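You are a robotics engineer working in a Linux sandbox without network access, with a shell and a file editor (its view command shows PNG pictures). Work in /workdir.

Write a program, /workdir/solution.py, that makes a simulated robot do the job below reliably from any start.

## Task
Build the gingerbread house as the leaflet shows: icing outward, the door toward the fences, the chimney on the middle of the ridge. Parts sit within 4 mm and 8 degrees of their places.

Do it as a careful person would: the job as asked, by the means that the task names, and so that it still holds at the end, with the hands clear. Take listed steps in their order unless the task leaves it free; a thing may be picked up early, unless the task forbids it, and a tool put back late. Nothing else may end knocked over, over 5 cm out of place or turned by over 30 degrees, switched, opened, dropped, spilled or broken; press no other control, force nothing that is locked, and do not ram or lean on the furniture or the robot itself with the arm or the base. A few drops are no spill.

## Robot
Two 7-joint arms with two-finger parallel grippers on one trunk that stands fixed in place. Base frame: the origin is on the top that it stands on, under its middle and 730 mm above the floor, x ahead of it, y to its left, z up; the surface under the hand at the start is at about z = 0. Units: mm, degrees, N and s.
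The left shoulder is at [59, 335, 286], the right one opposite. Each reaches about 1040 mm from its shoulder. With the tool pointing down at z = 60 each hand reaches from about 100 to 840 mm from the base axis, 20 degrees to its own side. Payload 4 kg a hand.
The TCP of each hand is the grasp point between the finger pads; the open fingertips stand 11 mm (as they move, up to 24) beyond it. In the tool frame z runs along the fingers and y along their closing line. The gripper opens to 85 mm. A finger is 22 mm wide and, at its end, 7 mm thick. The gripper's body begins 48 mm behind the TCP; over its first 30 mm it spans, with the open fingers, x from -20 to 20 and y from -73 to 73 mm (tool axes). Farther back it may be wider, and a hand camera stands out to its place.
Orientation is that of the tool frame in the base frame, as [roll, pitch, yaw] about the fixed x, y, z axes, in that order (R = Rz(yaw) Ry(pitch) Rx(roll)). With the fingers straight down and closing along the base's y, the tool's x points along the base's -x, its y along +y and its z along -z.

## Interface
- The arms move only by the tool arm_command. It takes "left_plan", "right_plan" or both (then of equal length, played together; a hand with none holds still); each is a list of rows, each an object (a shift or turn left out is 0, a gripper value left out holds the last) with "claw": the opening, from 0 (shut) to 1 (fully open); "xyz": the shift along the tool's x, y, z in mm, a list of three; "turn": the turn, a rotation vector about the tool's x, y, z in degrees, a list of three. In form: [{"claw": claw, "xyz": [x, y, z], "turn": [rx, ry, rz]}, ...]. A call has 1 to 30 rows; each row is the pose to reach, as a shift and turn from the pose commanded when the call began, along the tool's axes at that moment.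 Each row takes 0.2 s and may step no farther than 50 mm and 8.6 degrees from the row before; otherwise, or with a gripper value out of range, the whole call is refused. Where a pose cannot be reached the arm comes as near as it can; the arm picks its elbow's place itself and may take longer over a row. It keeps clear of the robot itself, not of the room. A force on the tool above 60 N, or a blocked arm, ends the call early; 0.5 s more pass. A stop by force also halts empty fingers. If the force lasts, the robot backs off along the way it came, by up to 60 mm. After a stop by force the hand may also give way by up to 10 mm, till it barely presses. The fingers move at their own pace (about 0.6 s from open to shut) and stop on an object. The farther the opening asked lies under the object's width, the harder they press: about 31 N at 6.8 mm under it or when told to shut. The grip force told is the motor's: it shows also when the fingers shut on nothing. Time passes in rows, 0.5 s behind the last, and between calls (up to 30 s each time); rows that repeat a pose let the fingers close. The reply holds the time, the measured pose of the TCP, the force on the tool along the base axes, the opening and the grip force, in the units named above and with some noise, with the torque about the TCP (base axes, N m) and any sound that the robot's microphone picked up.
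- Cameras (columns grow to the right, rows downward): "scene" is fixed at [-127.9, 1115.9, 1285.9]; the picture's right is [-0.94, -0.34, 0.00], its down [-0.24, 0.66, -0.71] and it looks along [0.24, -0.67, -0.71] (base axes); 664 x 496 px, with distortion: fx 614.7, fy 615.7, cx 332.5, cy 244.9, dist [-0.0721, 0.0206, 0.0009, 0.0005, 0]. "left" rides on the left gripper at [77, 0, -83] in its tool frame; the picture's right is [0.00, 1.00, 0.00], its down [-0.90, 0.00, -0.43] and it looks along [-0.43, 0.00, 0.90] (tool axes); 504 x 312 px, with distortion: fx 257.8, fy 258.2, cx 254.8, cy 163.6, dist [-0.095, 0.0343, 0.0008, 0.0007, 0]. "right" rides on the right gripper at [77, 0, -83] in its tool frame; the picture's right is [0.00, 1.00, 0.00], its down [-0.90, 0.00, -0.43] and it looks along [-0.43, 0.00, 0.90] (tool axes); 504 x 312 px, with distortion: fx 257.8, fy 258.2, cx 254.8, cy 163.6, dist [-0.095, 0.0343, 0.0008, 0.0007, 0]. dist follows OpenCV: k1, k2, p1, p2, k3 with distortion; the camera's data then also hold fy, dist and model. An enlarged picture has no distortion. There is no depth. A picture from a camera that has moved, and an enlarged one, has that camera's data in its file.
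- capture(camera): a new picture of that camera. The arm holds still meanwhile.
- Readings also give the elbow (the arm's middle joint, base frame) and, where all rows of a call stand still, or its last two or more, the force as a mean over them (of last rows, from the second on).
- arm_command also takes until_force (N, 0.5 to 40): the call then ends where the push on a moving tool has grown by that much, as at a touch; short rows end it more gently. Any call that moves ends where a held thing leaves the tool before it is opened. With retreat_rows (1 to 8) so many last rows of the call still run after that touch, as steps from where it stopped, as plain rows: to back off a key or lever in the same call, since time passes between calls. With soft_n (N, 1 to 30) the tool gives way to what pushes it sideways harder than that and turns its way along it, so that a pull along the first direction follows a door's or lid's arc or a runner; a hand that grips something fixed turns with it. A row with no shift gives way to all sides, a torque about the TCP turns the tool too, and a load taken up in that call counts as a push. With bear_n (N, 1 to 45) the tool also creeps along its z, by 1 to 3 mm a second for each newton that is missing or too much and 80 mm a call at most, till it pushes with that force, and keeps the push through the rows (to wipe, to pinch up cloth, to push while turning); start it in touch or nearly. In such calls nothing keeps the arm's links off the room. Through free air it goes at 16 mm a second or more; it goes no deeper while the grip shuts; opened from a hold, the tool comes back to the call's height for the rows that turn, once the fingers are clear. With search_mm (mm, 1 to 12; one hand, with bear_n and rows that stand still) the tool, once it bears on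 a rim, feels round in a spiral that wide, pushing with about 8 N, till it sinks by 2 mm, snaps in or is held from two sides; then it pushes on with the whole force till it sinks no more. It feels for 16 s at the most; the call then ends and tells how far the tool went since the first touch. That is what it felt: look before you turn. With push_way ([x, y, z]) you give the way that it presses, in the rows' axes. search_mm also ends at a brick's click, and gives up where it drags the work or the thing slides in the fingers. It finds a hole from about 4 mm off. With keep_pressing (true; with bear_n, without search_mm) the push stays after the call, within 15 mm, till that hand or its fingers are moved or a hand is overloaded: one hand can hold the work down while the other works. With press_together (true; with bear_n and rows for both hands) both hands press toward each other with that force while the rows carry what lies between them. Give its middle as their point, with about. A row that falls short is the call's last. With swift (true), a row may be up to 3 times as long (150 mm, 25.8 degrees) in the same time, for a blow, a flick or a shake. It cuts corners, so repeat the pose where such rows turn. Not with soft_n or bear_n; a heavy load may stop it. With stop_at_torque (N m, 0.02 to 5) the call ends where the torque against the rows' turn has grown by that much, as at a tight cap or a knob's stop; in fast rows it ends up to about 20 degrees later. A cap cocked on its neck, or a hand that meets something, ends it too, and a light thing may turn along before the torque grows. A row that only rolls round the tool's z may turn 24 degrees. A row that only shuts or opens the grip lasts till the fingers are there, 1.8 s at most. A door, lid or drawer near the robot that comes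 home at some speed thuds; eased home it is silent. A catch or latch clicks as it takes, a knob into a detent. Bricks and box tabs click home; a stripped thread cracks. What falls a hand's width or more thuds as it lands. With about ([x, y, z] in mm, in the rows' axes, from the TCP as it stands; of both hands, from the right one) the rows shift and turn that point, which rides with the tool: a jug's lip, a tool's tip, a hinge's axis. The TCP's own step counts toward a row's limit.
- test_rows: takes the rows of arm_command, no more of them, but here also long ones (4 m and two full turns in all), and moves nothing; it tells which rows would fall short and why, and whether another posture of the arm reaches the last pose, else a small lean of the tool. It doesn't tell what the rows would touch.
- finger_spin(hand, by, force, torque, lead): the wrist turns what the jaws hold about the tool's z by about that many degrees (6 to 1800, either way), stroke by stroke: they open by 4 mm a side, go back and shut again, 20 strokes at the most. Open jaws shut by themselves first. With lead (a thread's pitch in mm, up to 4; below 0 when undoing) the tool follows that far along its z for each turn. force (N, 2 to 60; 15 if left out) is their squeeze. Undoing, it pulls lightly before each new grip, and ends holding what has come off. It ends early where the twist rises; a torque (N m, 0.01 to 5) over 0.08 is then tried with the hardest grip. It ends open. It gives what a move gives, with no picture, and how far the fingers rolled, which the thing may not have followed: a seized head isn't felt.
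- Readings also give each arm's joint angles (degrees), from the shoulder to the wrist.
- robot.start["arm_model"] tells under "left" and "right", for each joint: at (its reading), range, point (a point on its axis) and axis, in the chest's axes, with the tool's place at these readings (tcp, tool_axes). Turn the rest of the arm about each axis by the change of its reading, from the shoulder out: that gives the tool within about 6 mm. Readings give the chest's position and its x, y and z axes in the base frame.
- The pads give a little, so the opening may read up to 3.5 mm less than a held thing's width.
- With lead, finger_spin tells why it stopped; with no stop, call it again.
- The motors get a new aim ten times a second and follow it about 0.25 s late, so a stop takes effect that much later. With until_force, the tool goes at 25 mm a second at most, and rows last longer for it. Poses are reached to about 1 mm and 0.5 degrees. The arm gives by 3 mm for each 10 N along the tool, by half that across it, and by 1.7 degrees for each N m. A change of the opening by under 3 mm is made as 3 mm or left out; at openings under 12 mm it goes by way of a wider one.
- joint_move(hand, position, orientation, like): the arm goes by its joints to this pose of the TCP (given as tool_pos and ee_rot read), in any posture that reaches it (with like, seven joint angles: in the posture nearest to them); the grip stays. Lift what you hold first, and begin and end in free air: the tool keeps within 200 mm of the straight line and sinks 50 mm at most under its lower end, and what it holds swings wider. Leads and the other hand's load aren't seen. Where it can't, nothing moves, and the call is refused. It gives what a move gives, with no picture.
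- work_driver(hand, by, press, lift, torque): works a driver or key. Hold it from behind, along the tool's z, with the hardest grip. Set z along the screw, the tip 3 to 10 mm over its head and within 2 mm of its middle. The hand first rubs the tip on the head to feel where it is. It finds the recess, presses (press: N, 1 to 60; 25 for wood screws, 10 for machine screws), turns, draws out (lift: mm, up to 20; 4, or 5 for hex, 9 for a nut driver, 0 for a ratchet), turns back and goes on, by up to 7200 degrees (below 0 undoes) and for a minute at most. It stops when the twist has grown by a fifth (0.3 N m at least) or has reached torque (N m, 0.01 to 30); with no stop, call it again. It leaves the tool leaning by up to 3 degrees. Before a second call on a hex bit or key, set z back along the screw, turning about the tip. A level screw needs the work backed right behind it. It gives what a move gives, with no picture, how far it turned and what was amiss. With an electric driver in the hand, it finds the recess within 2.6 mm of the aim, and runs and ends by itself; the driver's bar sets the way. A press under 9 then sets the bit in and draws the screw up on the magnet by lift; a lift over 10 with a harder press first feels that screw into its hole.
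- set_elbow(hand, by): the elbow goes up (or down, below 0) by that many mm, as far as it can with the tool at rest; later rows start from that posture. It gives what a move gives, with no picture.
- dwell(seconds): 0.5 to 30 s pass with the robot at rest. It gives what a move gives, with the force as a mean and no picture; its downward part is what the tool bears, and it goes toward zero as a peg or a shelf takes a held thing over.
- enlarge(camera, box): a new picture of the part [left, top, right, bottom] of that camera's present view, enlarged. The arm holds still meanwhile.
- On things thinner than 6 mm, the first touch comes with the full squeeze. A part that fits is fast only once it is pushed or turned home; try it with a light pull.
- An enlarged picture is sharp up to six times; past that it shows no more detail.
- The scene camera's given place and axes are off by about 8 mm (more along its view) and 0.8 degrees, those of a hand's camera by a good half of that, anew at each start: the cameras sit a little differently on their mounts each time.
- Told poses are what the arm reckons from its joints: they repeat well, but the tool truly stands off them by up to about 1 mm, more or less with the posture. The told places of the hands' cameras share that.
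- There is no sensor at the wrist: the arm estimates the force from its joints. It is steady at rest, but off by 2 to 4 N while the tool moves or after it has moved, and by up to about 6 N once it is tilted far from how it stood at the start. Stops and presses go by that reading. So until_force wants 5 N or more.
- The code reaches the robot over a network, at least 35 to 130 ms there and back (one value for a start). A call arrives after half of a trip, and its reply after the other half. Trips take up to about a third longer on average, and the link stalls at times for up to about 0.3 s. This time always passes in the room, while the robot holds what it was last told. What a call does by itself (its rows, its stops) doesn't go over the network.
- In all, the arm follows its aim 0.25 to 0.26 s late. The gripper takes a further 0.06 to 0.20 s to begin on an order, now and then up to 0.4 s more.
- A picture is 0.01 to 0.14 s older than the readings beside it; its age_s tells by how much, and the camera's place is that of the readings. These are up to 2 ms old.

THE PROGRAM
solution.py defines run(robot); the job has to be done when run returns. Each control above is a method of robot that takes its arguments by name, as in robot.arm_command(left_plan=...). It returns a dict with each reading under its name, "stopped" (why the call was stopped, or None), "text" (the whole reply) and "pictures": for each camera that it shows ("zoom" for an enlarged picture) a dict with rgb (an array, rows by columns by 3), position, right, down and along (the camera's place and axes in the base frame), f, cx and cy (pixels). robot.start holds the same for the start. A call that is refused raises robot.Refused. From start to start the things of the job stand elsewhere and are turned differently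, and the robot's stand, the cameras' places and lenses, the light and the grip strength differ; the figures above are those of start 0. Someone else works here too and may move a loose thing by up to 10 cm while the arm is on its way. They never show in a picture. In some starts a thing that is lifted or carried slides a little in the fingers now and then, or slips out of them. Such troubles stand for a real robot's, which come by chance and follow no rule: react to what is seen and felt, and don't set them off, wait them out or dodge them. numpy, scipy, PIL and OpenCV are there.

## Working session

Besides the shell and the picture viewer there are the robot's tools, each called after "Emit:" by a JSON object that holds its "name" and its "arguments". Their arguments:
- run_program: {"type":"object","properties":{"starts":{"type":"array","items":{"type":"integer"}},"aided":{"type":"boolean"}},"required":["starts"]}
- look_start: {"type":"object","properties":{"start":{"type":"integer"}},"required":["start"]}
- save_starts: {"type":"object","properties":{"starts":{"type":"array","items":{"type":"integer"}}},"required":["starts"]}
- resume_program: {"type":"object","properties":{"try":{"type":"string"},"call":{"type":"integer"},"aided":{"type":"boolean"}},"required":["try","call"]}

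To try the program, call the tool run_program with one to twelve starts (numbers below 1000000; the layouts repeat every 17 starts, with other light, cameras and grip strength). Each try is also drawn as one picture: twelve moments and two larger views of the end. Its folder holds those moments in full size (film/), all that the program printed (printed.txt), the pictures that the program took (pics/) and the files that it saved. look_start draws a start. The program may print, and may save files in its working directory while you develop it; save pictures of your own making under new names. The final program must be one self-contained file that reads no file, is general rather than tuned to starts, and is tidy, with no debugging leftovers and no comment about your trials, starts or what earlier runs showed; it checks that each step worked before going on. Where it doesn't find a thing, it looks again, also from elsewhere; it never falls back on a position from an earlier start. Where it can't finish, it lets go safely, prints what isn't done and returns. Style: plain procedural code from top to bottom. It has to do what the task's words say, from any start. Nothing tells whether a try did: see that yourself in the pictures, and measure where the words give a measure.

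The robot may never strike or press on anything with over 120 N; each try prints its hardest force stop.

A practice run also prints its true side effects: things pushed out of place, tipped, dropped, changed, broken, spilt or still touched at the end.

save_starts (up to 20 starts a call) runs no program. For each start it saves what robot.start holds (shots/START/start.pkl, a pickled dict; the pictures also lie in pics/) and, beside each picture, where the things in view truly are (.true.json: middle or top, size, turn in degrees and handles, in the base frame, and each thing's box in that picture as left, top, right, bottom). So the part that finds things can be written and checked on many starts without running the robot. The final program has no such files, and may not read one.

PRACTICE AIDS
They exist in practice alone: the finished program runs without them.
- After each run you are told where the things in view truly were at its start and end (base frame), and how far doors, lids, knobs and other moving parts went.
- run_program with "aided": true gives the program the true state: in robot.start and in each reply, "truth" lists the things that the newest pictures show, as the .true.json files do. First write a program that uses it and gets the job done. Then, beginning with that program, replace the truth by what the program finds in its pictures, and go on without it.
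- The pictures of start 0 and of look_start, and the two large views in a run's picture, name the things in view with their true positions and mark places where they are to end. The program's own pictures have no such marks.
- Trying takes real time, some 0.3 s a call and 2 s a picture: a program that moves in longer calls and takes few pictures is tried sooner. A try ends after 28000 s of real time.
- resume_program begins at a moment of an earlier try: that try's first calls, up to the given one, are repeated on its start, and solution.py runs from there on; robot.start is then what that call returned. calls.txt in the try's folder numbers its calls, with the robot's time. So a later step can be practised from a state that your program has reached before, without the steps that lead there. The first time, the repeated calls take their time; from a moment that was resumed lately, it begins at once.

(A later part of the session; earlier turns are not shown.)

```bash
cd /workdir/dev && cat g_build.py
```

```text
# ---------------------------------------------------------------- grips and ways

def grips(point, yaws, leans, depth, width, cost=0., top=np.eye(4)):
    """Grips from a piece's top whose fingertips end `depth` beyond a point; at yaw 0 they close along its y."""
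    return [dict(pose=shift(*point) @ top @ turn(z=yaw) @ turn(y=180 + lean) @ shift(z=depth - fingertip(width)),
                 width=width, cost=cost + abs(lean) / 20) for yaw in yaws for lean in leans]


def face_grips(z, depth, aside=0):
    """Grips on the faces of a standing plate, in its middle and to either side of that."""
    return [g for y in {0, aside, -aside} for g in grips((0, y, z), FACES, SLIGHT, depth, 7, abs(y) / 8)]


def edge_grips(y, z, yaw, width):
    """Grips on the edges of a plate that lies on either face."""
    return [g for side, mirror, lean in product((1, -1), (1, -1) if y else [1], (0, 15, -15))
            for g in grips((-2 * side, y * mirror, z), (yaw * mirror * side, yaw * mirror * side + 180), [lean],
                           -abs(lean) / 7, width, 3, turn(y=90 * side))]


def chimney_grips(z, leans, depth, cost):
    """Grips on either pair of the chimney's sides; from above they meet its cap, which is wider."""
    cap = 2.5 * (z > 20)
    return grips((0, 0, z), FACES, leans, depth, 26 + cap, cost) + grips((0, 0, z), ENDS, leans, depth, 32 + cap, cost + .5)


FACES, ENDS, ROUND = (90, 270), (0, 180), range(0, 360, 30)
SLIGHT, ABOVE, ASIDE = (0, 15, -15, 30, -30), (0, 20, -20, 45, -45), (60, -60, 75, -75, 90, -90)
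BELOW = (*range(90, 160, 10), 180, *range(-150, -80, 10))
GABLE = face_grips(103, 19)
GRIPS = {
    'door gable': GABLE,
    'window gable': GABLE,
    'wall': face_grips(52, 19, 14) + edge_grips(25, 36.5, 90, 73),
    'roof': grips((0, 0, 16), ROUND, [0], 6.5, 21) + grips((0, 0, 17), ROUND, [20, -20], 3.5, 21, 4),
    'chimney': (chimney_grips(31, ABOVE, 10, 0) + chimney_grips(39, ABOVE, 6, 2) + chimney_grips(31, ASIDE, 4, 0)
                + chimney_grips(31, ASIDE, -3, 2) + chimney_grips(14, BELOW, 3, 0) + chimney_grips(14, BELOW, -5, 2)
                + [g for x in (90, -90) for g in grips((0, 0, 23.5), ENDS, SLIGHT + ABOVE[3:], -2, 47, 2, turn(x=x))]),
    'fir': face_grips(60, 19) + edge_grips(0, 4, 0, 18),
    'lamp': grips((0, 0, 67.3), ROUND, (0, -20, -45), 12, 17) + grips((0, 0, 30), ROUND, (90, -90), 3.5, 9.5),
    'fence': face_grips(32, 12, 12) + grips((0, 0, 30), ENDS, SLIGHT, 10, 70, 2.5) + edge_grips(22, 20, 90, 40) + edge_grips(0, 14, 0, 70),
}

# The last poses on the way into place, as shifts and turns from it. A wall goes down between the gables at a slant.
SLOT = [(0, 0, 18, 0, 0, 0), (0, 0, 0, 0, 0, 0)]
WAYS = {'wall': [(0, 0, 20, 0, 0, 25), *SLOT], 'roof': [(-2.5, 0, 4, 0, 0, 0), (-.5, 0, .4, 0, 0, 0)],
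        'chimney': [(0, 0, 7, 0, 0, 0), (0, 0, .5, 0, 0, 0)]}
NUDGES = [(0, 0), (1, 0), (-1, 0), (0, 1.1), (0, -1.1), (1.8, .8), (-1.8, -.8)]


def goal_of(piece):
    return S['base'] @ piece['goal']


def way_in(piece):
    return [goal_of(piece) @ step_of(d) for d in WAYS.get(piece['kind'], SLOT)]


def taking(hand, piece, grip):
    """The room for taking a piece with a grip, and the tool's poses before, at and after that."""
    at, solids, wide = piece['T'] @ grip['pose'], standing(piece), hand_balls(min(grip['width'] + 16, 85))
    if room_along(hand, [at], wide, solids) < 0:
        return -99., None
    up = piece['T'][:3, 2] if upright(piece['kind'], piece['T']) else UP
    before = stand_off(hand, at, -at[:3, 2], wide, standing())
    after = before is not None and stand_off(hand, at, up, loaded(grip['width'], piece['kind'], inv(grip['pose'])), solids)
    if before is None or after is None:
        return -99., None
    room = min(room_along(hand, [before, at], wide, solids), room_along(hand, [at, after], hand_balls(grip['width']), solids))
    return room, [before, at, after]


def setting(hand, piece, way, in_hand, width):
    """The room for setting a held piece down along a way, and the tool's poses over it, on it and after it."""
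    kind, solids, wide = piece['kind'], standing(piece), hand_balls(min(width + 12, 85))
    poses = [T @ inv(in_hand) for T in way]
    hover = stand_off(hand, poses[0], UP, loaded(width, kind, in_hand), solids)
    away = stand_off(hand, poses[-1], -poses[-1][:3, 2], wide, solids + solids_of(kind, way[-1]))
    if hover is None or away is None:
        return -99., None
    room = min(room_along(hand, [hover, *poses], hand_balls(width), solids), room_along(hand, [poses[-1], away], wide, solids))
    return room, [hover, *poses, away]


def roomiest(options, room_of):
    """Of options that begin with a cost, the one with the most room (8 mm are enough) less its cost."""
    best, score = None, -np.inf
    for option in sorted(options, key=lambda o: o[0]):
        if 8 - option[0] <= score:
            break
        room = room_of(*option[1:])
        if room > .5 and min(room, 8) - option[0] > score:
            best, score = option[1:], min(room, 8) - option[0]
    return best


def best_way_round(hand, piece, way, in_hand, width):
    """Of the like ways round in which a held piece may be set down, the best as a pose in the hand; or None."""
    now, options = np.array(S['reading'][hand + '_joint angles']), []
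    for same in MODELS[piece['kind']]['same']:
        q = joints_for(hand, way[-1] @ inv(in_hand @ same))
        options += [(np.abs(q - now).max() / 150, in_hand @ same)] if q is not None else []
    best = roomiest(options, lambda held: setting(hand, piece, way, held, width)[0])
    return best and best[0]


def swept(T, opening, back):
    return np.vstack([moved_balls(T @ shift(z=-d), hand_balls(min(opening, 85))) for d in np.arange(0, back + 1, 6)])


def meeting(hand, piece, in_hand, width):
    """A grip with which the other hand can take a held piece over and set it down, and where that can be; or None."""
    other, kind, solids, options = OTHER[hand], piece['kind'], standing(piece), []
    holding, leaving = swept(inv(in_hand), width, 0), swept(inv(in_hand), width + 12, 48)
    for grip in GRIPS[kind]:
        gap = min(ball_gap(holding, swept(grip['pose'], grip['width'] + 12, 48)).min(),
                  ball_gap(leaving, swept(grip['pose'], grip['width'], 0)).min())
        options += [(grip['cost'] - min(gap, 12) / 2, grip)] if gap > 3 else []
    spots = S['dice'].uniform([-130, -240, 70], [60, 240, 280], (3000, 3))
    poses = [S['base'] @ shift(*spot) @ turn(*turned) @ shift(*-MODELS[kind]['mid'])
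             for spot, turned in zip(spots, Rotation.random(len(spots), S['dice']).as_rotvec(degrees=True))]
    poses = [(T, q) for T in poses for q in [forward(hand, T @ inv(in_hand))] if q is not None]
    for _, grip in sorted(options, key=lambda o: o[0]):
        if best_way_round(other, piece, way_in(piece), inv(grip['pose']), grip['width']) is None:
            continue
        both = [(T, q, r) for T, q in poses for r in [forward(other, T @ grip['pose'])] if r is not None]
        for T, q, r in sorted(both, key=lambda b: b[0][2, 3] / 2 + np.abs(b[1][4:]).sum() / 3 + np.abs(b[2][4:]).sum() / 3):
            giver, taker = T @ inv(in_hand), T @ grip['pose']
            rooms = (room_along(hand, [giver, giver @ shift(z=-60)], loaded(width, kind, in_hand), solids),
                     room_along(other, [taker, taker @ shift(z=-60)], hand_balls(85), solids),
                     ball_gap(arm_at(hand, q, hand_balls(width)[-8:]), arm_at(other, r, hand_balls(width)[-8:])).min())
            if min(rooms) > 25:
                return grip, T
    return None


def choose_grip(piece):
    """The hand and grip that take a piece to its place, or else to where the other hand can take it over; or None."""
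    firsts, options = [], []
    for hand, grip in product(SIDE, GRIPS[piece['kind']]):
        q = joints_for(hand, piece['T'] @ grip['pose'])
        if q is None:
            continue
        cost = grip['cost'] + (hand != nearer_hand(piece['T'][:3, 3]))
        firsts.append((cost + max(q[1], 30) / 20 + abs(q[6]) / 150, hand, grip))
        for same in MODELS[piece['kind']]['same']:
            r = joints_for(hand, goal_of(piece) @ same @ grip['pose'])
            if r is not None:
                options.append((cost + np.abs(q - r).max() / 150 + max(q[1], r[1], 30) / 20, hand, grip, inv(same @ grip['pose'])))

    def direct(hand, grip, in_hand):
        room = taking(hand, piece, grip)[0]
        return room if room < .5 else min(room, setting(hand, piece, way_in(piece), in_hand, grip['width'])[0])

    def handed_over(hand, grip):
        room = taking(hand, piece, grip)[0]
        return room if room > .5 and meeting(hand, piece, inv(grip['pose']), grip['width']) else -99.

    best = roomiest(options, direct) or roomiest(firsts, handed_over)
    return best and best[:2]


# ---------------------------------------------------------------- handling

def squeeze(hand, width):
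    """Grips just hard enough to carry a piece, since gingerbread dents. Tells whether the fingers met it."""
    enough, unders = (2, (.8, 1, 1, 1.2, 1.4, 1.7, 2.2, 3)) if width < 10 else (5, (3, 3.5, 4, 5, 6))
    for under in unders:
        jaws(hand, width - under)
        if S['reading'][hand + '_grasp_force'] > enough:
            return S['reading'][hand + '_opening'] < width + 3
        jaws(hand, width + 8)
    return False


def hold(hand, piece, width):
    piece.update({'in hand': inv(tool(hand)) @ piece['T'], 'width': width, 'opening': S['reading'][hand + '_opening']})
    S['held'][hand] = piece


def let_go(hand, width):
    S['held'].pop(hand, None)
    jaws(hand, width + 4)
    jaws(hand, width + 12)


def still_there(hand, piece, views):
    """Sees from where the hand is that a loose piece has not been moved, and refines its pose."""
    kind, T, solids = piece['kind'], piece['T'], standing(piece)
    view = close_up(hand, kind, T)
    seen, share, count = fit(kind, T, [view], solids, (2, 2, 2, 2, 2, 2), (4, 2.5, 1.5))
    gone = share < .3 or np.linalg.norm(middle(kind, seen) - middle(kind, T)) > 5 or looks_right(kind, T, [view], solids) < .1
    if gone and count > 15 and not upright(kind, T):
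        return False
    views.append(view)
    piece['T'] = fit(kind, T, views, solids, (3, 3, 3, 3, 3, 3), (2.5, 1.5, 1.5))[0]
    return True


def close_in(hand, at):
    """Moves the open fingers onto the line of a grip and then along it. Tells whether they got there."""
    glide(hand, at @ shift(z=apart(at, S['aim'][hand])[2]))
    return glide(hand, at, 4, True) or np.linalg.norm(apart(at, tool(hand))[:3]) < 2.5


def pick(piece):
    """Finds a piece, takes it and lifts it clear. Gives the hand that holds it."""
    views = locate(piece)
    choice = choose_grip(piece)
    if not choice:
        raise Hitch('there is no room to take it')
    hand, grip = choice
    before, at, after = taking(hand, piece, grip)[1]
    jaws(hand, grip['width'] + 16)
    claim(hand, [before, at, after], riding_on(hand))
    travel(hand, before)
    if not still_there(hand, piece, views):
        raise Hitch('it has been moved')
    if not (close_in(hand, piece['T'] @ grip['pose']) and still_there(hand, piece, views) and squeeze(hand, grip['width'])):
        jaws(hand, grip['width'] + 16)
        glide(hand, before)
        raise Hitch('the fingers missed it')
    hold(hand, piece, grip['width'])
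    piece['taken from'] = piece['T']
    glide(hand, shift(*after[:3, 3] - at[:3, 3]) @ S['aim'][hand], 6)
    return hand


def watch(piece):
    """Views of a piece from both hands, tied to the base."""
    return [anchored(close_up(hand, piece['kind'], piece['T']), standing()) for hand in SIDE]


def measure_held(hand, piece):
    """Measures how a piece sits in the fingers; it may have slid or swung in them, and it is squashed a little."""
    T, squash = tool(hand), np.diag([1, 1 - .005 * S['reading'][hand + '_grasp_force'], 1, 1])
    pads, roll = T @ shift(z=12), 6 if piece['kind'] == 'lamp' else 1.5
    slips = [(slide, swing) for swing in (0, 9, -9, 20, -20, 35, -35) for slide in (0, 8, 16)]
    starts = [shift(z=-slide) @ pads @ turn(y=swing) @ shift(z=-12) @ squash @ piece['in hand'] for slide, swing in slips]
    seen, sure = best_fit(piece['kind'], starts, watch(piece), standing(piece), (4, 1, 5, roll, 8, roll), pads)
    if sure < .35:
        raise Hitch('it cannot be made out in the fingers')
    piece['in hand'] = step_of(apart(T @ squash, seen))
    piece['T'] = T @ piece['in hand']


def present(hand, piece, poses, watched):
    """Carries a piece to the first of some poses of the tool, brings the other camera up, and measures the piece."""
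    claim(hand, poses, riding_on(hand))
    travel(hand, poses[0])
    jaws(OTHER[hand], 85)
    hiding = np.vstack([STAND, arm_at(hand, joints_for(hand, watched), hand_balls(piece['width']))])
    look_at(OTHER[hand], piece['kind'], watched @ piece['in hand'], standing(piece), [eye_of(hand, watched)[:3, 3]], hiding)
    measure_held(hand, piece)


def hand_over(hand, piece):
    """Passes a piece to the other hand, which can set it down. Gives that hand."""
    other, found = OTHER[hand], meeting(hand, piece, piece['in hand'], piece['width'])
    if not found:
        raise Hitch('there is no way to set it down')
    grip, offered = found[0], found[1] @ inv(piece['in hand'])
    present(hand, piece, [offered], offered)
    S['claimed'][hand] = []
    before = piece['T'] @ grip['pose'] @ shift(z=-60)
    jaws(other, grip['width'] + 12)
    travel(other, before)
    measure_held(hand, piece)
    if not (close_in(other, piece['T'] @ grip['pose']) and squeeze(other, grip['width'])):
        jaws(other, grip['width'] + 12)
        glide(other, before)
        raise Hitch('the other hand missed it')
    let_go(hand, piece['width'])
    hold(other, piece, grip['width'])
    glide(hand, S['aim'][hand] @ shift(z=-60), 6)
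    measure_held(other, piece)
    return other


def line_up(hand, piece, target, slack):
    """Brings a held piece to a pose by sight, if it can to within slack (mm across, mm along, degrees)."""
    for _ in range(3):
        T = target @ inv(piece['in hand'])
        if np.linalg.norm(apart(target, piece['T'])[3:]) < .5:
            T = shift(*tool(hand)[:3, 3] - S['aim'][hand][:3, 3] + target[:3, 3] - piece['T'][:3, 3]) @ S['aim'][hand]
        free = glide(hand, T, 4, True)
        measure_held(hand, piece)
        d = apart(target, piece['T'])
        misses = np.array([np.linalg.norm(d[:2]), abs(d[2]), np.linalg.norm(d[3:])]) - slack
        if misses.max() < 0 or not free:
            break
    return misses.max() < 1.5


def sink(hand, piece, above, goal):
    """Lowers a piece that is lined up above its goal, into a slot in two goes. Tells whether it got down."""
    out = unit(above[:3, 3] - goal[:3, 3])

    def height():
        return (piece['T'][:3, 3] - goal[:3, 3]) @ out

    for level in (9.5, 0) if height() > 14 else [0]:
        glide(hand, along_way(S['aim'][hand], out, level - height()), 2, True)
        measure_held(hand, piece)
        if height() > level + 2:
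            return False
    return True


def place(hand, piece, way):
    """Carries a piece over the start of a way and sets it down along that, while the other hand's camera watches."""
    in_hand = best_way_round(hand, piece, way, piece['in hand'], piece['width'])
    if in_hand is None:
        raise Hitch('there is no room to set it down')
    piece['in hand'], piece['T'] = in_hand, tool(hand) @ in_hand
    poses = setting(hand, piece, way, in_hand, piece['width'])[1]
    present(hand, piece, poses, poses[-3])
    room, poses = setting(hand, piece, way, piece['in hand'], piece['width'])
    if room < -1:
        raise Hitch('it has turned too far in the fingers')
    way_back = [poses[0]]
    glide(hand, poses[0])
    for T in way[:-2]:
        if not line_up(hand, piece, T, (1.5, 3, 2)):
            break
        way_back.append(S['aim'][hand])
    else:
        for nudge in NUDGES:
            if not line_up(hand, piece, way[-2] @ shift(*nudge), (.7, 1.2, .9)):
                break
            above = S['aim'][hand]
            if sink(hand, piece, *way[-2:]):
                let_go(hand, piece['width'])
                glide(hand, S['aim'][hand] @ shift(z=apart(*poses[-2:])[2]), 6)
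                return
            glide(hand, above, 4)
            measure_held(hand, piece)
    for T in way_back[::-1]:
        glide(hand, T, 4)
    raise Hitch('it does not go in')


def put_back(hand, piece):
    """Lets go of a piece where it was taken from, or else on what lies under it."""
    try:
        place(hand, piece, [shift(z=height) @ piece['taken from'] for height in (18, .5)])
    except Hitch:
        start, drop = S['aim'][hand], 0
        while room_along(hand, [shift(z=-drop - 2) @ start], riding_on(hand), standing(piece)) > 0:
            drop += 2
        glide(hand, shift(z=-drop) @ start, 6, True)
        let_go(hand, piece['width'])
        glide(hand, S['aim'][hand] @ shift(z=-50), 6)


def off_place(piece):
    """How far a piece is from its place, in mm and degrees."""
    kind, goal = piece['kind'], goal_of(piece)
    turned = min(np.linalg.norm(apart(goal @ same, piece['T'])[3:]) for same in MODELS[kind]['same'])
    return (np.linalg.norm(middle(kind, goal) - middle(kind, piece['T'])),
            angle(goal[:3, 2], piece['T'][:3, 2]) if kind == 'lamp' else turned)


def sits_right(piece, views, spare):
    """Measures a piece that has been set down, which may have tipped since, and judges it with mm to spare."""
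    starts = [piece['T'] @ turn(x, y) for x, y in ((0, 0), (0, 10), (0, -10), (10, 0), (-10, 0))]
    piece['T'], sure = best_fit(piece['kind'], starts, views, standing(piece), (3, 3, 3, 8, 8, 4))
    distance, turned = off_place(piece)
    return sure > .35 and distance < 4 - spare and turned < 8 - 2 * spare


# ---------------------------------------------------------------- the job

def make_pieces():
    """The pieces in the leaflet's order, with their places on the base."""
    sides = (('left', 1), ('right', -1))
    rows = [('door gable', 'door gable', shift(-15.1, 0, -14)),
            ('window gable', 'window gable', shift(85, 0, -14) @ turn(z=180))]
    rows += [(name + ' wall', 'wall', shift(35, 56.5 * s, -14) @ turn(z=-90 * s)) for name, s in sides]
    rows += [(name + ' roof', 'roof', shift(35, 35.6 * s, 84) @ turn(x=-40 * s) @ turn(z=90 * s)) for name, s in sides]
    rows += [('chimney', 'chimney', shift(35, 0, 112.5))]
    rows += [(name + ' fir', 'fir', shift(-50, 98 * s, -14)) for name, s in sides]
    rows += [('lamp', 'lamp', shift(-53, 40, -14))]
    rows += [(name + ' fence', 'fence', shift(-87, 55 * s, -14)) for name, s in sides]
    return [{'name': name, 'kind': kind, 'goal': goal, 'T': None, 'last seen': goal, 'done': False} for name, kind, goal in rows]


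def begin(robot):
    S.clear()
    S.update(robot=robot, reading=robot.start, pieces=make_pieces(), fixed=[], held={}, dice=np.random.default_rng(1))
    S['aim'] = {hand: tool(hand) for hand in SIDE}
    S['jaws'] = {hand: 85 for hand in SIDE}
    S['claimed'] = {hand: [] for hand in SIDE}
    S['mount'] = {hand: np.zeros(6) for hand in SIDE}
    S['balance'] = {hand: np.ones(3, np.float32) for hand in SIDE}
    S['eye'] = {hand: inv(tool(hand)) @ make_view(robot.start['pictures'][hand], hand, STAND)['told'] for hand in SIDE}


def get_bearings():
    S['base'] = find_base()
    S['fixed'] = solids_of('base', S['base'])
    S['unseen'] = True
    bases, views = [], []
    for hand in ('right', 'left'):
        park(OTHER[hand])
        bases.append(calibrate_camera(hand))
        views += survey(hand)
    S['base'] = between(*bases, .5)
    S['fixed'] = solids_of('base', S['base'])
    S['unseen'] = False
    take_stock(views)


def fit_in(piece):
    """Brings a piece to its place, trying again from wherever it is when a step fails."""
    for attempt in range(8):
        try:
            hand = next(iter(S['held']), None) or pick(piece)
            if best_way_round(hand, piece, way_in(piece), piece['in hand'], piece['width']) is None:
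                hand = hand_over(hand, piece)
            place(hand, piece, way_in(piece))
            piece['done'] = sits_right(piece, watch(piece), 1.7 if attempt < 2 else 1)
        except Hitch as hitch:
            print('%s: %s' % (piece['name'], hitch))
        S['claimed'] = {hand: [] for hand in SIDE}
        if piece['done']:
            return
    raise Hitch('giving up at the ' + piece['name'])


def inspect():
    """Looks at the house from all round; pieces that no longer sit right count as not done."""
    views, centre = [], put(S['base'], [0, 0, 50])
    for hand in SIDE:
        park(OTHER[hand])
        jaws(hand, 85)
        for around, rise in ((-35, 45), (-115, 35)):
            look_along(hand, centre, around * SIDE[hand], rise, 340)
            views.append(anchored(snap(hand, centre, 125), standing()))
    for piece in S['pieces']:
        piece['done'] = piece['done'] and sits_right(piece, views, .7)


def run(robot):
    begin(robot)
    try:
        get_bearings()
        for stage in (S['pieces'][:4], S['pieces']):
            for _ in range(3):
                for piece in stage:
                    if not piece['done']:
                        fit_in(piece)
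                inspect()
                if all(piece['done'] for piece in stage):
                    break
    except Hitch as hitch:
        print(hitch)
    try:
        for hand, piece in list(S['held'].items()):
            put_back(hand, piece)
        for hand in SIDE if 'base' in S else []:
            park(hand)
    except Hitch as hitch:
        print(hitch)
    undone = [p['name'] for p in S['pieces'] if not p['done']]
    print('Not done: ' + ', '.join(undone) if undone else 'The house is built.')
```

```bash
cd /workdir/dev && cat d_arm.py e_move.py
```

```text
# ---------------------------------------------------------------- the arms

UPPER, FORE, HAND = 421., 314., 310.
LIMITS = np.array([[-168, -40, -168, 12, -168, -113, -168], [168, 100, 168, 143, 168, 113, 168]])
PARKS = [(0, -10, 0, 85, 0, 75), (0, -15, 0, 75, 0, 40)]


def shoulder(hand):
    return np.array([60., 330. * SIDE[hand], 286.])


def tool(hand):
    T = shift(*S['reading'][hand + '_tool_pos'])
    T[:3, :3] = Rotation.from_euler('xyz', S['reading'][hand + '_ee_rot'], degrees=True).as_matrix()
    return T


def leeway(q):
    """How far joint angles stay from their limits and from a straight wrist."""
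    return min((q - LIMITS[0]).min(), (LIMITS[1] - q).min(), np.abs(q[..., 5]).min() - 8)


def joints_for(hand, T):
    """Joint angles that reach a pose with the elbow up, or None."""
    m = SIDE[hand]
    w = T[:3, 3] - HAND * T[:3, 2] - shoulder(hand)
    d = np.linalg.norm(w)
    if not 200 < d < UPPER + FORE:
        return None
    swing = np.degrees(np.arctan2(w[1], w[0]))
    lift = np.degrees(np.arccos(w[2] / d) - np.arccos((UPPER ** 2 + d * d - FORE ** 2) / (2 * UPPER * d)))
    bend = np.degrees(np.arccos((d * d - UPPER ** 2 - FORE ** 2) / (2 * UPPER * FORE)))
    W = (turn(z=swing) @ turn(y=lift + bend))[:3, :3].T @ T[:3, :3] * [-1, -1, 1]
    a, b, c = np.degrees([np.arctan2(W[1, 2], W[0, 2]), np.arccos(np.clip(W[2, 2], -1, 1)), np.arctan2(W[2, 1], -W[2, 0])])
    if abs(a) > 110:
        a, b, c = a - 180 * np.sign(a), -b, c - 180 * np.sign(c)
    q = np.array([-m * swing, lift, 0, bend, m * a, b, m * c])
    return q if leeway(q) > 0 else None


def forward(hand, T):
    """Joint angles that reach a pose without swinging the elbow back toward the camera's pole, or None."""
    q = joints_for(hand, T)
    return q if q is not None and abs(q[0]) < 100 and leeway(q) > 3 else None


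def pose_of(hand, q):
    """The tool's pose and the elbow's place for given joint angles."""
    m = SIDE[hand]
    elbow = shift(*shoulder(hand)) @ turn(z=-m * q[0]) @ turn(y=q[1]) @ shift(z=UPPER)
    wrist = elbow @ turn(z=m * q[2]) @ turn(y=q[3]) @ shift(z=FORE)
    return wrist @ turn(z=m * q[4]) @ turn(y=q[5]) @ turn(z=m * q[6] + 180) @ shift(z=HAND), elbow[:3, 3]


def fingertip(opening):
    return 24 - 13 * (opening / 85) ** 2.2


def hand_balls(opening):
    """Balls (x, y, z, radius) that fill the gripper, in its own frame."""
    tip, h = fingertip(opening), opening / 2
    finger = [(x, h + 3.7, tip - z, 3.7) for x in (-7.5, 0, 7.5) for z in (3.7, 10, 17, 24, 31, 38)]
    finger += [(x, h + 9, tip - z, 5) for x in (-5, 5) for z in (28, 38)]
    knuckle, elbow = (h + 8, tip - 47), (h + 25, tip - 51.5)
    outer = [knuckle, *np.linspace(elbow, (55 + .155 * h, -64 - .56 * h), 5)]
    finger += [(x, y, z, 7.5) for x in (-7.5, 7.5) for y, z in outer]
    finger += [(x, y, z, 8) for x in (-11.5, 11.5) for y, z in np.linspace(knuckle, (13, -77), 5)[1:4]]
    finger += [(0, 42, -76 - .25 * h, 13), (0, 16, -80, 22)]
    body = [(0, 0, -115, 42), (0, 0, -160, 46), (0, 0, -205, 48), (0, 0, -255, 48), (0, 0, -HAND, 55),
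            (81, 0, -106, 22), (55, 0, -122, 18), (-45, 0, -107, 20)]
    return np.array(finger + [(x, -y, z, r) for x, y, z, r in finger] + body)


def moved_balls(T, balls):
    return np.c_[put(T, balls[:, :3]), balls[:, 3]]


def rod(a, b, radius, n):
    return np.c_[np.linspace(a, b, n), np.full(n, radius)]


def link_balls(hand, T, elbow):
    return np.vstack([rod(shoulder(hand), elbow, 58, 9)[3:], rod(elbow, put(T, [0, 0, -HAND]), 52, 7)[1:-1]])


def arm_balls(hand):
    T, r = tool(hand), S['reading']
    return np.vstack([moved_balls(T, hand_balls(r[hand + '_opening'])), link_balls(hand, T, np.array(r[hand + '_elbow']))])


STAND = np.vstack([rod(shoulder(hand) * [1, 1, 0], shoulder(hand) * [1, 1, .55], 48, 9) for hand in SIDE]
                  + [rod(shoulder(hand) * [1, 1, .7], shoulder(hand), 60, 3) for hand in SIDE]
                  + [rod([60, -10, 20], [60, -10, 100], 62, 3), rod([30, -10, 140], [-130, -10, 950], 45, 16)])



# ---------------------------------------------------------------- room to move

def standing(but=None):
    """The solids of the base, the racks and the pieces whose places are known."""
    return S['fixed'] + [s for p in S['pieces'] if p['T'] is not None and p is not but for s in solids_of(p['kind'], p['T'])]


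def room_gap(balls):
    """How far balls stay from the table, the board and the bounds of the work space around the base."""
    x, y, _ = put(inv(S['base']), balls[:, :3]).T
    z = balls[:, 2]
    board = np.max([np.abs(x - 25) - 150, np.abs(y) - 400, z - BOARD], 0)
    sides = np.minimum(np.interp(x, [0, 80, 160, 260], [660, 590, 520, 480]) - y, y + 620)
    dresser = np.max([12 - x, 458 - y, z - 212], 0)
    leaflet = np.maximum((160 + .72 * z - x) / 1.232, np.maximum(z - 330, np.abs(y - 70) - 250))
    behind = np.maximum(205 - x, z - 120)
    return np.min([z - 130 * S['unseen'], board, sides, dresser, leaflet, behind, 430 - x], 0) - balls[:, 3]


def ball_gap(balls, others):
    return (cdist(balls[:, :3], others[:, :3]) - others[:, 3]).min(1) - balls[:, 3]


def solid_gap(balls, solids):
    gap = np.full(len(balls), 50.)
    for s, T in solids:
        p = (balls[:, :3] - T[:3, 3]) @ T[:3, :3]
        near = np.flatnonzero(np.maximum(s['box'][0] - p, p - s['box'][1]).max(1) - balls[:, 3] < gap)
        if len(near):
            gap[near] = np.minimum(gap[near], slab_gap(s, p[near]) - balls[near, 3])
    return gap


def arm_at(hand, q, riding):
    T, elbow = pose_of(hand, q)
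    return np.vstack([moved_balls(T, riding), link_balls(hand, T, elbow)])


def gaps(hand, postures, riding, solids, robot=STAND):
    """The least room that an arm has in each posture, with balls riding on its tool."""
    balls = np.vstack([arm_at(hand, q, riding) for q in postures])
    gap = np.min([room_gap(balls), solid_gap(balls, solids), ball_gap(balls, robot)], 0)
    return gap.reshape(len(postures), -1).min(1)


def postures_along(hand, poses):
    """Postures along the straight lines through some poses, or None where the arm cannot follow them."""
    postures = [joints_for(hand, poses[0])]
    for A, B in zip(poses, poses[1:]):
        d = apart(A, B)
        postures += [joints_for(hand, A @ step_of(d * s)) for s in np.linspace(0, 1, int(np.abs(d).max() / 12) + 2)[1:]]
    if all(q is not None for q in postures) and np.abs(np.diff(postures, axis=0)).max(initial=0) < 25:
        return postures


def room_along(hand, poses, riding, solids):
    """The least room along the straight lines through some poses; a joint near its limit counts as little room."""
    postures = postures_along(hand, poses)
    return min(gaps(hand, postures, riding, solids).min(), 2 * leeway(np.array(postures)) - 2) if postures else -99.


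def stand_off(hand, T, way, riding, solids):
    """The nearest pose along a way from T in which the arm has room all round, or None."""
    for distance in range(24, 190, 12):
        q = joints_for(hand, along_way(T, way, distance))
        if q is None:
            return None
        if gaps(hand, [q], riding, solids)[0] > 18:
            return along_way(T, way, distance)


def loaded(opening, kind, in_hand):
    return np.vstack([hand_balls(opening), moved_balls(in_hand, MODELS[kind]['skin'])])


def riding_on(hand):
    piece, opening = S['held'].get(hand), S['reading'][hand + '_opening']
    return loaded(opening, piece['kind'], piece['in hand']) if piece else hand_balls(opening)


def rest_of_robot(hand):
    """Balls for the stand, the other arm with its load, and the room which that arm is about to need."""
    other = OTHER[hand]
    return np.vstack([STAND, arm_balls(other), moved_balls(tool(other), riding_on(other)), *S['claimed'][other]])


def raised(hand, q, height):
    """A posture with the tool lifted to a height: straight up where the arm can do that, else from the shoulder."""
    T = pose_of(hand, q)[0]
    if T[2, 3] > height - 15:
        return q
    straight = joints_for(hand, shift(z=height - T[2, 3]) @ T)
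    if straight is not None and np.abs(straight - q).max() < 90:
        return straight
    while pose_of(hand, q)[0][2, 3] < height and q[1] > LIMITS[0, 1] + 5:
        q = q - [0, 3, 0, 0, 0, 0, 0]
    return q


def route(hand, T, effort=300):
    """Postures that lead to a pose by a short, low way with room to spare, or None."""
    start, end = np.array(S['reading'][hand + '_joint angles']), joints_for(hand, T)
    if end is None:
        return None
    scene = riding_on(hand), standing(S['held'].get(hand)), rest_of_robot(hand)
    first, last = gaps(hand, [start, end], *scene)
    if last < 2:
        return None

    def clear(a, b):
        path = np.linspace(a, b, int(np.abs(b - a).max() / 2.5) + 2)
        need = np.minimum(*(min(gap / 2, gap - 3) + np.abs(path - q).max(1) / 2 for gap, q in ((first, start), (last, end))))
        return all((gaps(hand, path[i::4], *scene) > np.minimum(need[i::4], 25)).all() for i in range(min(4, len(path))))

    if clear(start, end):
        return legs([start, end])
    lifts = np.array([raised(hand, q, height) for q in (start, end) for height in range(120, 540, 50)])
    around = np.vstack([lifts, lifts, (lifts + lifts[::-1]) / 2, np.tile([*PARKS[0], end[6]], (12, 1))])
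    detours = np.clip(S['dice'].normal(around, [20, 12, 0, 15, 30, 25, 30]), *LIMITS)
    vias = np.unique(np.vstack([lifts, detours]), axis=0)
    stops = np.vstack([start, end, vias[gaps(hand, vias, *scene) > 20]])
    toll = [0, 0] + [10 + pose_of(hand, q)[0][2, 3] / 10 for q in stops[2:]]
    length = cdist(stops, stops, 'chebyshev') + cdist(stops, stops, 'cityblock') / 10
    queue, reached = [(0., 0., [0])], set()
    while queue and effort:
        _, cost, way = heappop(queue)
        if way[-1] not in reached:
            effort -= 1
            if len(way) == 1 or clear(*stops[way[-2:]]):
                if way[-1] == 1:
                    return legs(stops[way])
                reached.add(way[-1])
                for i, more in enumerate(cost + length[way[-1]] + toll):
                    heappush(queue, (more + 1.5 * length[i, 1], more, way + [i]))


def legs(stops):
    return [q for a, b in zip(stops, stops[1:]) for q in np.linspace(a, b, int(np.abs(b - a).max() / 100) + 2)[1:]]


# ---------------------------------------------------------------- moving

def act(control, **arguments):
    """Calls a control, takes in the readings, and sees that nothing has left the fingers. Tells why it stopped."""
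    try:
        reading = S['reading'] = getattr(S['robot'], control)(**arguments)
    except S['robot'].Refused as refusal:
        raise Hitch(str(refusal))
    for hand, piece in list(S['held'].items()):
        piece['T'] = tool(hand) @ piece['in hand']
        slack = reading[hand + '_grasp_force'] < 1 and reading[hand + '_opening'] < piece['opening'] - .2
        if slack or 'left the tool' in (reading['stopped'] or ''):
            del S['held'][hand]
            piece['last seen'], piece['T'], S['aim'] = piece['T'], None, {h: tool(h) for h in SIDE}
            raise Hitch('it slipped out of the fingers')
    return reading['stopped']


def jaws(hand, opening):
    if S['jaws'][hand] != min(opening, 85):
        S['jaws'][hand] = min(opening, 85)
        act('arm_command', **{hand + '_plan': [{'claw': S['jaws'][hand] / 85}] * 2})


def glide(hand, T, pace=12., feel=False):
    """Goes straight to a pose, in rows of `pace` mm; with feel it stops at a touch. Tells whether it got there."""
    start = S['aim'][hand]
    d = apart(start, T)
    length = np.linalg.norm(d[:3])
    n = min(int(max(length / pace, np.linalg.norm(d[3:]) / 4)) + 1, 30)
    rows = [{'xyz': list(d[:3] * s), 'turn': list(d[3:] * s)} for s in np.linspace(0, 1, n + 1)[1:]]
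    stopped = act('arm_command', **{hand + '_plan': rows}, **({'until_force': 7} if feel else {}))
    if not stopped:
        S['aim'][hand] = T
    elif "on the row's line" in stopped and length > 1:
        S['aim'][hand] = between(start, T, np.clip(apart(start, tool(hand))[:3] @ d[:3] / length ** 2, 0, 1))
    else:
        S['aim'][hand] = tool(hand)
    return not stopped


def follow(hand, stops):
    for q in stops:
        T = pose_of(hand, q)[0]
        stopped = act('joint_move', hand=hand, position=list(T[:3, 3]), like=list(q),
                      orientation=list(Rotation.from_matrix(T[:3, :3]).as_euler('xyz', degrees=True)))
        S['aim'][hand] = T
        if stopped or np.abs(apart(T, tool(hand))).max() > 5:
            S['aim'][hand] = tool(hand)
            raise Hitch('the arm was stopped on its way')


def park(hand, posture=PARKS[0]):
    """Takes a hand up and out of the other one's way, the other one first where that is in its way."""
    S['claimed'][OTHER[hand]] = []
    for mover in (hand, OTHER[hand], hand):
        T = pose_of(mover, [*posture, np.clip(S['reading'][mover + '_joint angles'][6], -150, 150)])[0]
        stops = [] if np.abs(apart(T, tool(mover))).max() < 15 else route(mover, T)
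        if stops is not None:
            follow(mover, stops)
            if mover == hand:
                return
    raise Hitch('no way to clear the %s hand' % hand)


def travel(hand, T):
    stops = route(hand, T)
    for posture in PARKS:
        if not stops and OTHER[hand] not in S['held']:
            park(OTHER[hand], posture)
            stops = route(hand, T)
    if not stops:
        raise Hitch('no free way for the %s hand' % hand)
    follow(hand, stops)


def claim(hand, poses, riding):
    """Keeps the other arm out of the room that this one needs at these poses."""
    room = np.vstack([arm_at(hand, joints_for(hand, T), riding) for T in poses])
    for posture in PARKS:
        if ball_gap(room, arm_balls(OTHER[hand])).min() < 30:
            park(OTHER[hand], posture)
    S['claimed'][hand] = [room]
```

```bash
cd /workdir/dev && cat f_find.py; cat c1.py bench.py
```

```text
# ---------------------------------------------------------------- looking

def robot_balls():
    return np.vstack([STAND, *map(arm_balls, SIDE)])


def eye_of(hand, T):
    return T @ S['eye'][hand] @ step_of(S['mount'][hand])


def snap(hand, point=None, radius=0.):
    """A view from a hand's camera: the whole picture, or what lies within radius of a point, enlarged."""
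    if point is not None:
        lens, p = S['robot'].start['pictures'][hand], put(inv(eye_of(hand, tool(hand))), point)
        slant, size = p[:2] / max(p[2], 20), np.array(lens['rgb'].shape[1::-1])
        bend = np.polyval([lens['dist'][1], lens['dist'][0], 1], min(slant @ slant, 1.5))
        half = np.minimum(max(radius * lens['f'] / max(p[2], 20), 42), size / 2)
        mid = np.clip(slant * bend * lens['f'] + [lens['cx'], lens['cy']], half, size - half)
        if half[0] < size[0] * .4:
            box = np.r_[mid - half, mid + half].round().astype(int).tolist()
            return make_view(S['robot'].enlarge(camera=hand, box=box)['pictures']['zoom'], hand, robot_balls())
    return make_view(S['robot'].capture(camera=hand)['pictures'][hand], hand, robot_balls())


def go_look(hand, point, merit, reaches=(260, 330), rolls=range(0, 360, 45)):
    """Takes a hand's camera to the free place around a point that has the most merit for the least travel."""
    now, mount, options = np.array(S['reading'][hand + '_joint angles']), turn(x=-12) @ inv(S['eye'][hand]), []
    for reach, rise, around in product(reaches, (25, 40, 55, 70, 84), range(0, 360, 20)):
        sight = shift(*point) @ turn(z=around) @ turn(y=90 + rise) @ shift(z=-reach)
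        poses = [sight @ turn(z=roll) @ mount for roll in rolls]
        poses = [(T, q) for T in poses for q in [forward(hand, T)] if q is not None]
        if poses:
            worth = merit(sight[:3, 3])
            options += [(np.abs(q - now).max() / 250 - worth, T, q) for T, q in poses]
    scene = riding_on(hand), standing(), rest_of_robot(hand)
    free = (T for _, T, q in sorted(options, key=lambda o: o[0]) if gaps(hand, [q], *scene)[0] > 30)
    for i, T in enumerate(islice(free, 16)):
        stops = route(hand, T, 300 if i % 4 == 3 else 40)
        if stops:
            return follow(hand, stops)
    raise Hitch('no free place to look from')


def look_along(hand, point, around, rise, reach, rolls=range(0, 360, 45)):
    """Looks at a point as nearly as can be in the given direction."""
    way = (turn(z=around) @ turn(y=90 + rise))[:3, 2]
    go_look(hand, point, lambda eye: -angle(point - eye, way) / 10, [reach], rolls)


def insight(kind, T, eye, solids, balls):
    """How much a view from eye would tell about each of a piece's shifts and turns."""
    m = MODELS[kind]
    E, local, across = (a[::2] for a in facing_edges(kind, put(inv(T), eye)))
    lifted = local + np.where(E[:, 12:13] == OUTLINE, across * .8, E[:, 6:9] * .5)
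    seen = ~hidden(put(T, lifted), {'camera': shift(*eye), 'balls': balls}, solids_of(kind, T) + solids)
    J = np.c_[across, np.cross(local - m['mid'], across) / m['radius']][seen]
    return J.T @ J * min(1, 250 / np.linalg.norm(eye - T[:3, 3]))


def look_at(hand, kind, T, solids, eyes=(), balls=None):
    """Goes where a piece shows best, given the places that it is already seen from."""
    balls = np.vstack([STAND, arm_balls(OTHER[hand])]) if balls is None else balls
    solids = [(s, at) for s, at in solids if np.linalg.norm(at[:3, 3] - T[:3, 3]) < 260]
    known = np.eye(6) + sum(insight(kind, T, eye, solids, balls) for eye in eyes)
    go_look(hand, middle(kind, T), lambda eye: np.linalg.slogdet(known + insight(kind, T, eye, solids, balls))[1] / 4)


def middle(kind, T):
    return put(T, MODELS[kind]['mid'])


def close_up(hand, kind, T):
    return snap(hand, middle(kind, T), MODELS[kind]['radius'] + 30)


def anchored(view, solids):
    """Corrects a view's camera so that the base shows just where it is taken to be."""
    seen = fit('base', S['base'], [view], solids[1:], (1.2, 1.2, 1.2, .2, .2, .2), (4, 2.5, 1.5), view['camera'])[0]
    view['camera'] = S['base'] @ inv(seen) @ view['camera']
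    return view


def best_fit(kind, starts, views, solids, slack, about=None):
    """Fits from one start after another until a fit is good. Gives the best pose and how sure it is, from 0 to 1."""
    best = starts[0], -1.
    for T in starts:
        T, share, count = fit(kind, T, views, solids, slack, about=about)
        sure = share * soft(count, 5, 25) * soft(looks_right(kind, T, views, solids), 0, .5)
        if sure > best[1] + .08:
            best = T, sure
        if best[1] > .75:
            break
    return best


# ---------------------------------------------------------------- finding

def find_base():
    """Finds the base in the first pictures, or else from higher up and farther out."""
    views = [make_view(S['robot'].start['pictures'][hand], hand, robot_balls()) for hand in SIDE]
    for move in (shift(-90, 0, 80), shift(-50, 0, 80), shift(x=180), None):
        for _, T in sweep('base', resting('base', np.eye(4), BOARD, range(0, 360, 4)), views, [], (150, 600, -225, 225), 4):
            fits = [fit('base', T, [v], [], (15, 15, 10, 1, 1, 5), (14, 8, 5, 3, 2, 1.5)) for v in views]
            T, share, count = max(fits, key=lambda f: f[1] * min(f[2], 200))
            if share > .8 and count > 100:
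                return shift(*T[:2, 3], BOARD + 22) @ turn(z=np.degrees(np.arctan2(T[1, 0], T[0, 0])))
        if move is not None:
            for hand in SIDE:
                glide(hand, move @ S['aim'][hand], 30)
            views = [snap(hand) for hand in SIDE]
    raise Hitch('the base is nowhere to be seen')


def calibrate_camera(hand):
    """Looks at the base from several sides. Gives the base as this hand sees it."""
    views = []
    for sides in (((0, 55), (60, 84), (100, 55), (180, 70), (260, 70)), ((220, 55), (140, 70), (40, 55))):
        for around, rise in sides:
            look_along(hand, S['base'][:3, 3], around * SIDE[hand], rise, 300, [90])
            views.append(snap(hand))
        white_balance(hand, views, S['base'])
        base, share = calibrate(hand, views, S['base'])
        if share > .6:
            return base
    raise Hitch('the %s camera does not show the base well enough' % hand)


def survey(hand, turned=0):
    """Views of a hand's half of the work space."""
    side, views = SIDE[hand], []
    for x, y, around, rise in ((-100, 180, 180, 84), (-110, 370, 180, 84), (75, 265, 15, 55)):
        point = put(S['base'], [x, y * side, -10])
        look_along(hand, point, (around + turned) * side, rise, 340)
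        views += [snap(hand), snap(hand, point, 130)]
    return views


def upright(kind, T):
    """Whether a piece stands in a rack or a slot."""
    return kind in FOOT and T[2, 2] > .98


def rack_under(kind, T):
    s = block(oblong(-10, 10, -FOOT[kind] - 7, FOOT[kind] + 7), 0, 14, WHITE, 0)
    return [(s, T @ s['at'])]


def laid_out(kind):
    """The poses in which a piece may be waiting."""
    if kind == 'roof':
        return resting(kind, np.eye(4), BOARD - 4, range(0, 180, 5))
    if kind == 'chimney':
        return resting(kind, np.eye(4), BOARD, range(0, 180, 15)) + resting(kind, turn(x=90), 2, range(0, 360, 10))
    return resting(kind, np.eye(4), BOARD, [apart(np.eye(4), S['base'])[5]])


def likely(kind, rests, views, region, count):
    """The likeliest poses of a piece in some views, each with a rating, the best first."""
    solids, found = standing(), []
    for score, T in sweep(kind, rests, views, solids, region, count + 4):
        racked = upright(kind, T)
        near = solids + (rack_under(kind, T) if racked else [])
        T, share, _ = fit(kind, T, views, near, (8, 8, .5, .5, .5, 3) if racked else (8, 8, 6, 8, 8, 8))
        found.append((10 * score * share * looks_right(kind, T, views, near), T))
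    return sorted(found, key=lambda f: -f[0])


def work_space():
    x, y = S['base'][:2, 3]
    return x - 250, x + 175, y - 450, y + 450


def take_stock(views):
    """Gives each piece the pose that the views suggest; of two alike, the one on its own side."""
    for kind in ('roof', 'wall', 'door gable', 'window gable', 'fir', 'lamp', 'fence', 'chimney'):
        pieces = [p for p in S['pieces'] if p['kind'] == kind]
        found = [T for rating, T in likely(kind, laid_out(kind), views, work_space(), len(pieces)) if rating > .5]
        for piece, T in zip(pieces, sorted(found[:len(pieces)], key=lambda T: -T[1, 3])):
            piece['T'] = T
            S['fixed'] += rack_under(kind, T) if kind in FOOT else []


def nearer_hand(point):
    return 'left' if point[1] > 0 else 'right'


def confirm(piece, T):
    """Looks closely whether a piece is at a pose. If so, sets its pose and gives the views."""
    kind, solids, views = piece['kind'], standing(piece), []
    hand = nearer_hand(middle(kind, T))
    park(OTHER[hand])
    jaws(hand, 85)
    for _ in range(2):
        look_at(hand, kind, T, solids, [v['camera'][:3, 3] for v in views])
        views.append(close_up(hand, kind, T))
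        starts = [shift(*d) @ T for d in ((0, 0, 0), (6, 0, 0), (-6, 0, 0), (0, 6, 0), (0, -6, 0))]
        T, sure = best_fit(kind, starts, views, solids, (6, 6, 4, 6, 6, 6))
        if sure < .4:
            return None
    piece['T'] = T
    return views


def locate(piece):
    """Makes sure where a piece is, and searches for it if it is not there. Gives close views of it."""
    kind = piece['kind']
    views = piece['T'] is not None and confirm(piece, piece['T'])
    if views:
        return views
    if piece['T'] is not None:
        piece['last seen'], piece['T'] = piece['T'], None
    first, found = nearer_hand(piece['last seen'][:3, 3]), []
    for hand, turned, enough in ((first, 0, 1.5), (OTHER[first], 0, .5), (first, 70, .5), (OTHER[first], 70, .15)):
        park(OTHER[hand])
        jaws(hand, 85)
        found = sorted(found + likely(kind, laid_out(kind), survey(hand, turned), work_space(), 1), key=lambda f: -f[0])
        for _ in range(3):
            views = found and found[0][0] > enough and confirm(piece, found.pop(0)[1])
            if views:
                return views
    raise Hitch('it is nowhere to be seen')
# cache edge matches of pieces and base per view
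exec(open('/workdir/dev/bench.py').read().split("if __name__")[0])
for f in sorted(glob.glob(f'/workdir/runs/{sys.argv[1]}/dump.pkl')):
    run=f.split('/')[-2]; D=load(run); out=dict(fits=[],cal={})
    st=[d for d in D if d['tag']=='stock'][0]; S.update(st['state']); used=[i for i,_ in st['views']]
    raw=[d for d in D if d['tag']=='view']; bt=[t['centre'] for d in raw for t in d['truth'] if t['name']=='slotted base'][0]
    out['true base']=np.array([*bt[:2],34.]); out['base']=S['base']; out['mount']=dict(S['mount'])
    ids=[d['id'] for d in raw if 2<=d['id']<max(used) and d['id'] not in used]
    for v in get_views(D,[(i,None) for i in ids+used]):
        B=fit('base',S['base'],[v],[],(3,3,3,1,1,1),(4,2.5,1.5),v['camera'])[0]
        out['cal'][v['id']]=dict(hand=v['hand'],told=v['told'],K=v['K'],rows=match('base',B,v,[],1.5),cal=v['id'] in ids)
    for d in D:
        if d['tag']!='fit' or d['sure']<.5: continue
        S.update(d['state']); V=get_views(D,d['views']); k=d['kind']; t=true_of(k,d['T'],V[-1]['truth'])
        if t is None or np.linalg.norm(middle(k,d['T'])-t['centre'])>5 or len(V)!=2: continue
        ps=[p for p in S['pieces'] if p['kind']==k and p['T'] is not None]; piece=min(ps,key=lambda p:np.linalg.norm(p['T'][:3,3]-d['T'][:3,3])) if ps else None
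        sol=standing(piece); vs=[]
        for v in V:
            rows=match(k,d['T'],v,sol,2); cam=v['camera']; brows=match('base',S['base'],v,standing()[1:],2)
            vs.append(dict(id=v['id'],hand=v['hand'],told=v['told'],K=v['K'],camera=cam,rows=rows,brows=brows))
        out['fits'].append(dict(kind=k,T=d['T'],true=t,views=vs,slack=d['slack'],about=d['about'],holder=next(iter(S['held']),None),typ='held' if d['about'] is not None else 'sits' if d['slack'][0]==3 else 'conf'))
    pickle.dump(out,open(f'/tmp/c_{run}.pkl','wb'))
# re-runs recorded fits: bench.py RUNPREFIX kinds [-v]
exec(open('/workdir/dev/t.py').read())
import glob
NAME={v:k for k,v in KIND.items()}
def true_of(kind,T,truth):
    c=[t for t in truth if t['name']==NAME[kind]]
    return min(c,key=lambda t:np.linalg.norm(middle(kind,T)-t['centre'])) if c else None
def cases(prefix,kinds):
    for f in sorted(glob.glob(f'/workdir/runs/{prefix}*/dump.pkl')):
        run=f.split('/')[-2]; D=load(run); raw={d['id']:d for d in D if d['tag']=='view'}
        for d in D:
            if d['tag']=='fit' and d['kind'] in kinds:
                S.update(d['state']); V=get_views(D,d['views'])
                ps=[p for p in S['pieces'] if p['kind']==d['kind'] and p['T'] is not None]
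                piece=min(ps,key=lambda p:np.linalg.norm(p['T'][:3,3]-d['starts'][0][:3,3])) if ps else None
                if piece and np.linalg.norm(piece['T'][:3,3]-d['starts'][0][:3,3])>30: piece=None
                yield run,d,V,standing(piece)
if __name__=='__main__':
    kinds=sys.argv[2].split(','); rows=[]
    for run,d,V,sol in cases(sys.argv[1],kinds):
        t0=time.time(); T,sure=best_fit(d['kind'],d['starts'],V,sol,d['slack'],d['about']); t=true_of(d['kind'],T,V[-1]['truth'])
        if t is None: continue
        e=middle(d['kind'],T)-t['centre']; e0=middle(d['kind'],d['T'])-t['centre']
        tilt=angle(T[:3,2],UP); typ='held' if d['about'] is not None else 'sits' if d['slack'][0]==3 else 'conf'
        rows.append((typ,sure,d['sure'],np.linalg.norm(e),np.linalg.norm(e0),abs(tilt-t['tilt'])))
        if '-v' in sys.argv or sure<.5 or np.linalg.norm(e)>2.3: print(run[4:],d['kind'],typ,[v['id'] for v in V],'sure %.2f (%.2f) err'%(sure,d['sure']),e.round(1),'(%.1f) tilt %.1f/%.0f'%(np.linalg.norm(e0),tilt,t['tilt']))
    for typ in ('conf','held','sits'):
        R=np.array([r[1:] for r in rows if r[0]==typ])
        if len(R): print(typ,len(R),'sure p10 %.2f (%.2f) med %.2f (%.2f) err med %.2f (%.2f) p90 %.2f (%.2f) tilt p90 %.1f'%(*np.percentile(R[:,:2],10,axis=0),*np.median(R[:,:2],0),*np.median(R[:,2:4],0),*np.percentile(R[:,2:4],90,axis=0),np.percentile(R[:,4],90)))
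```

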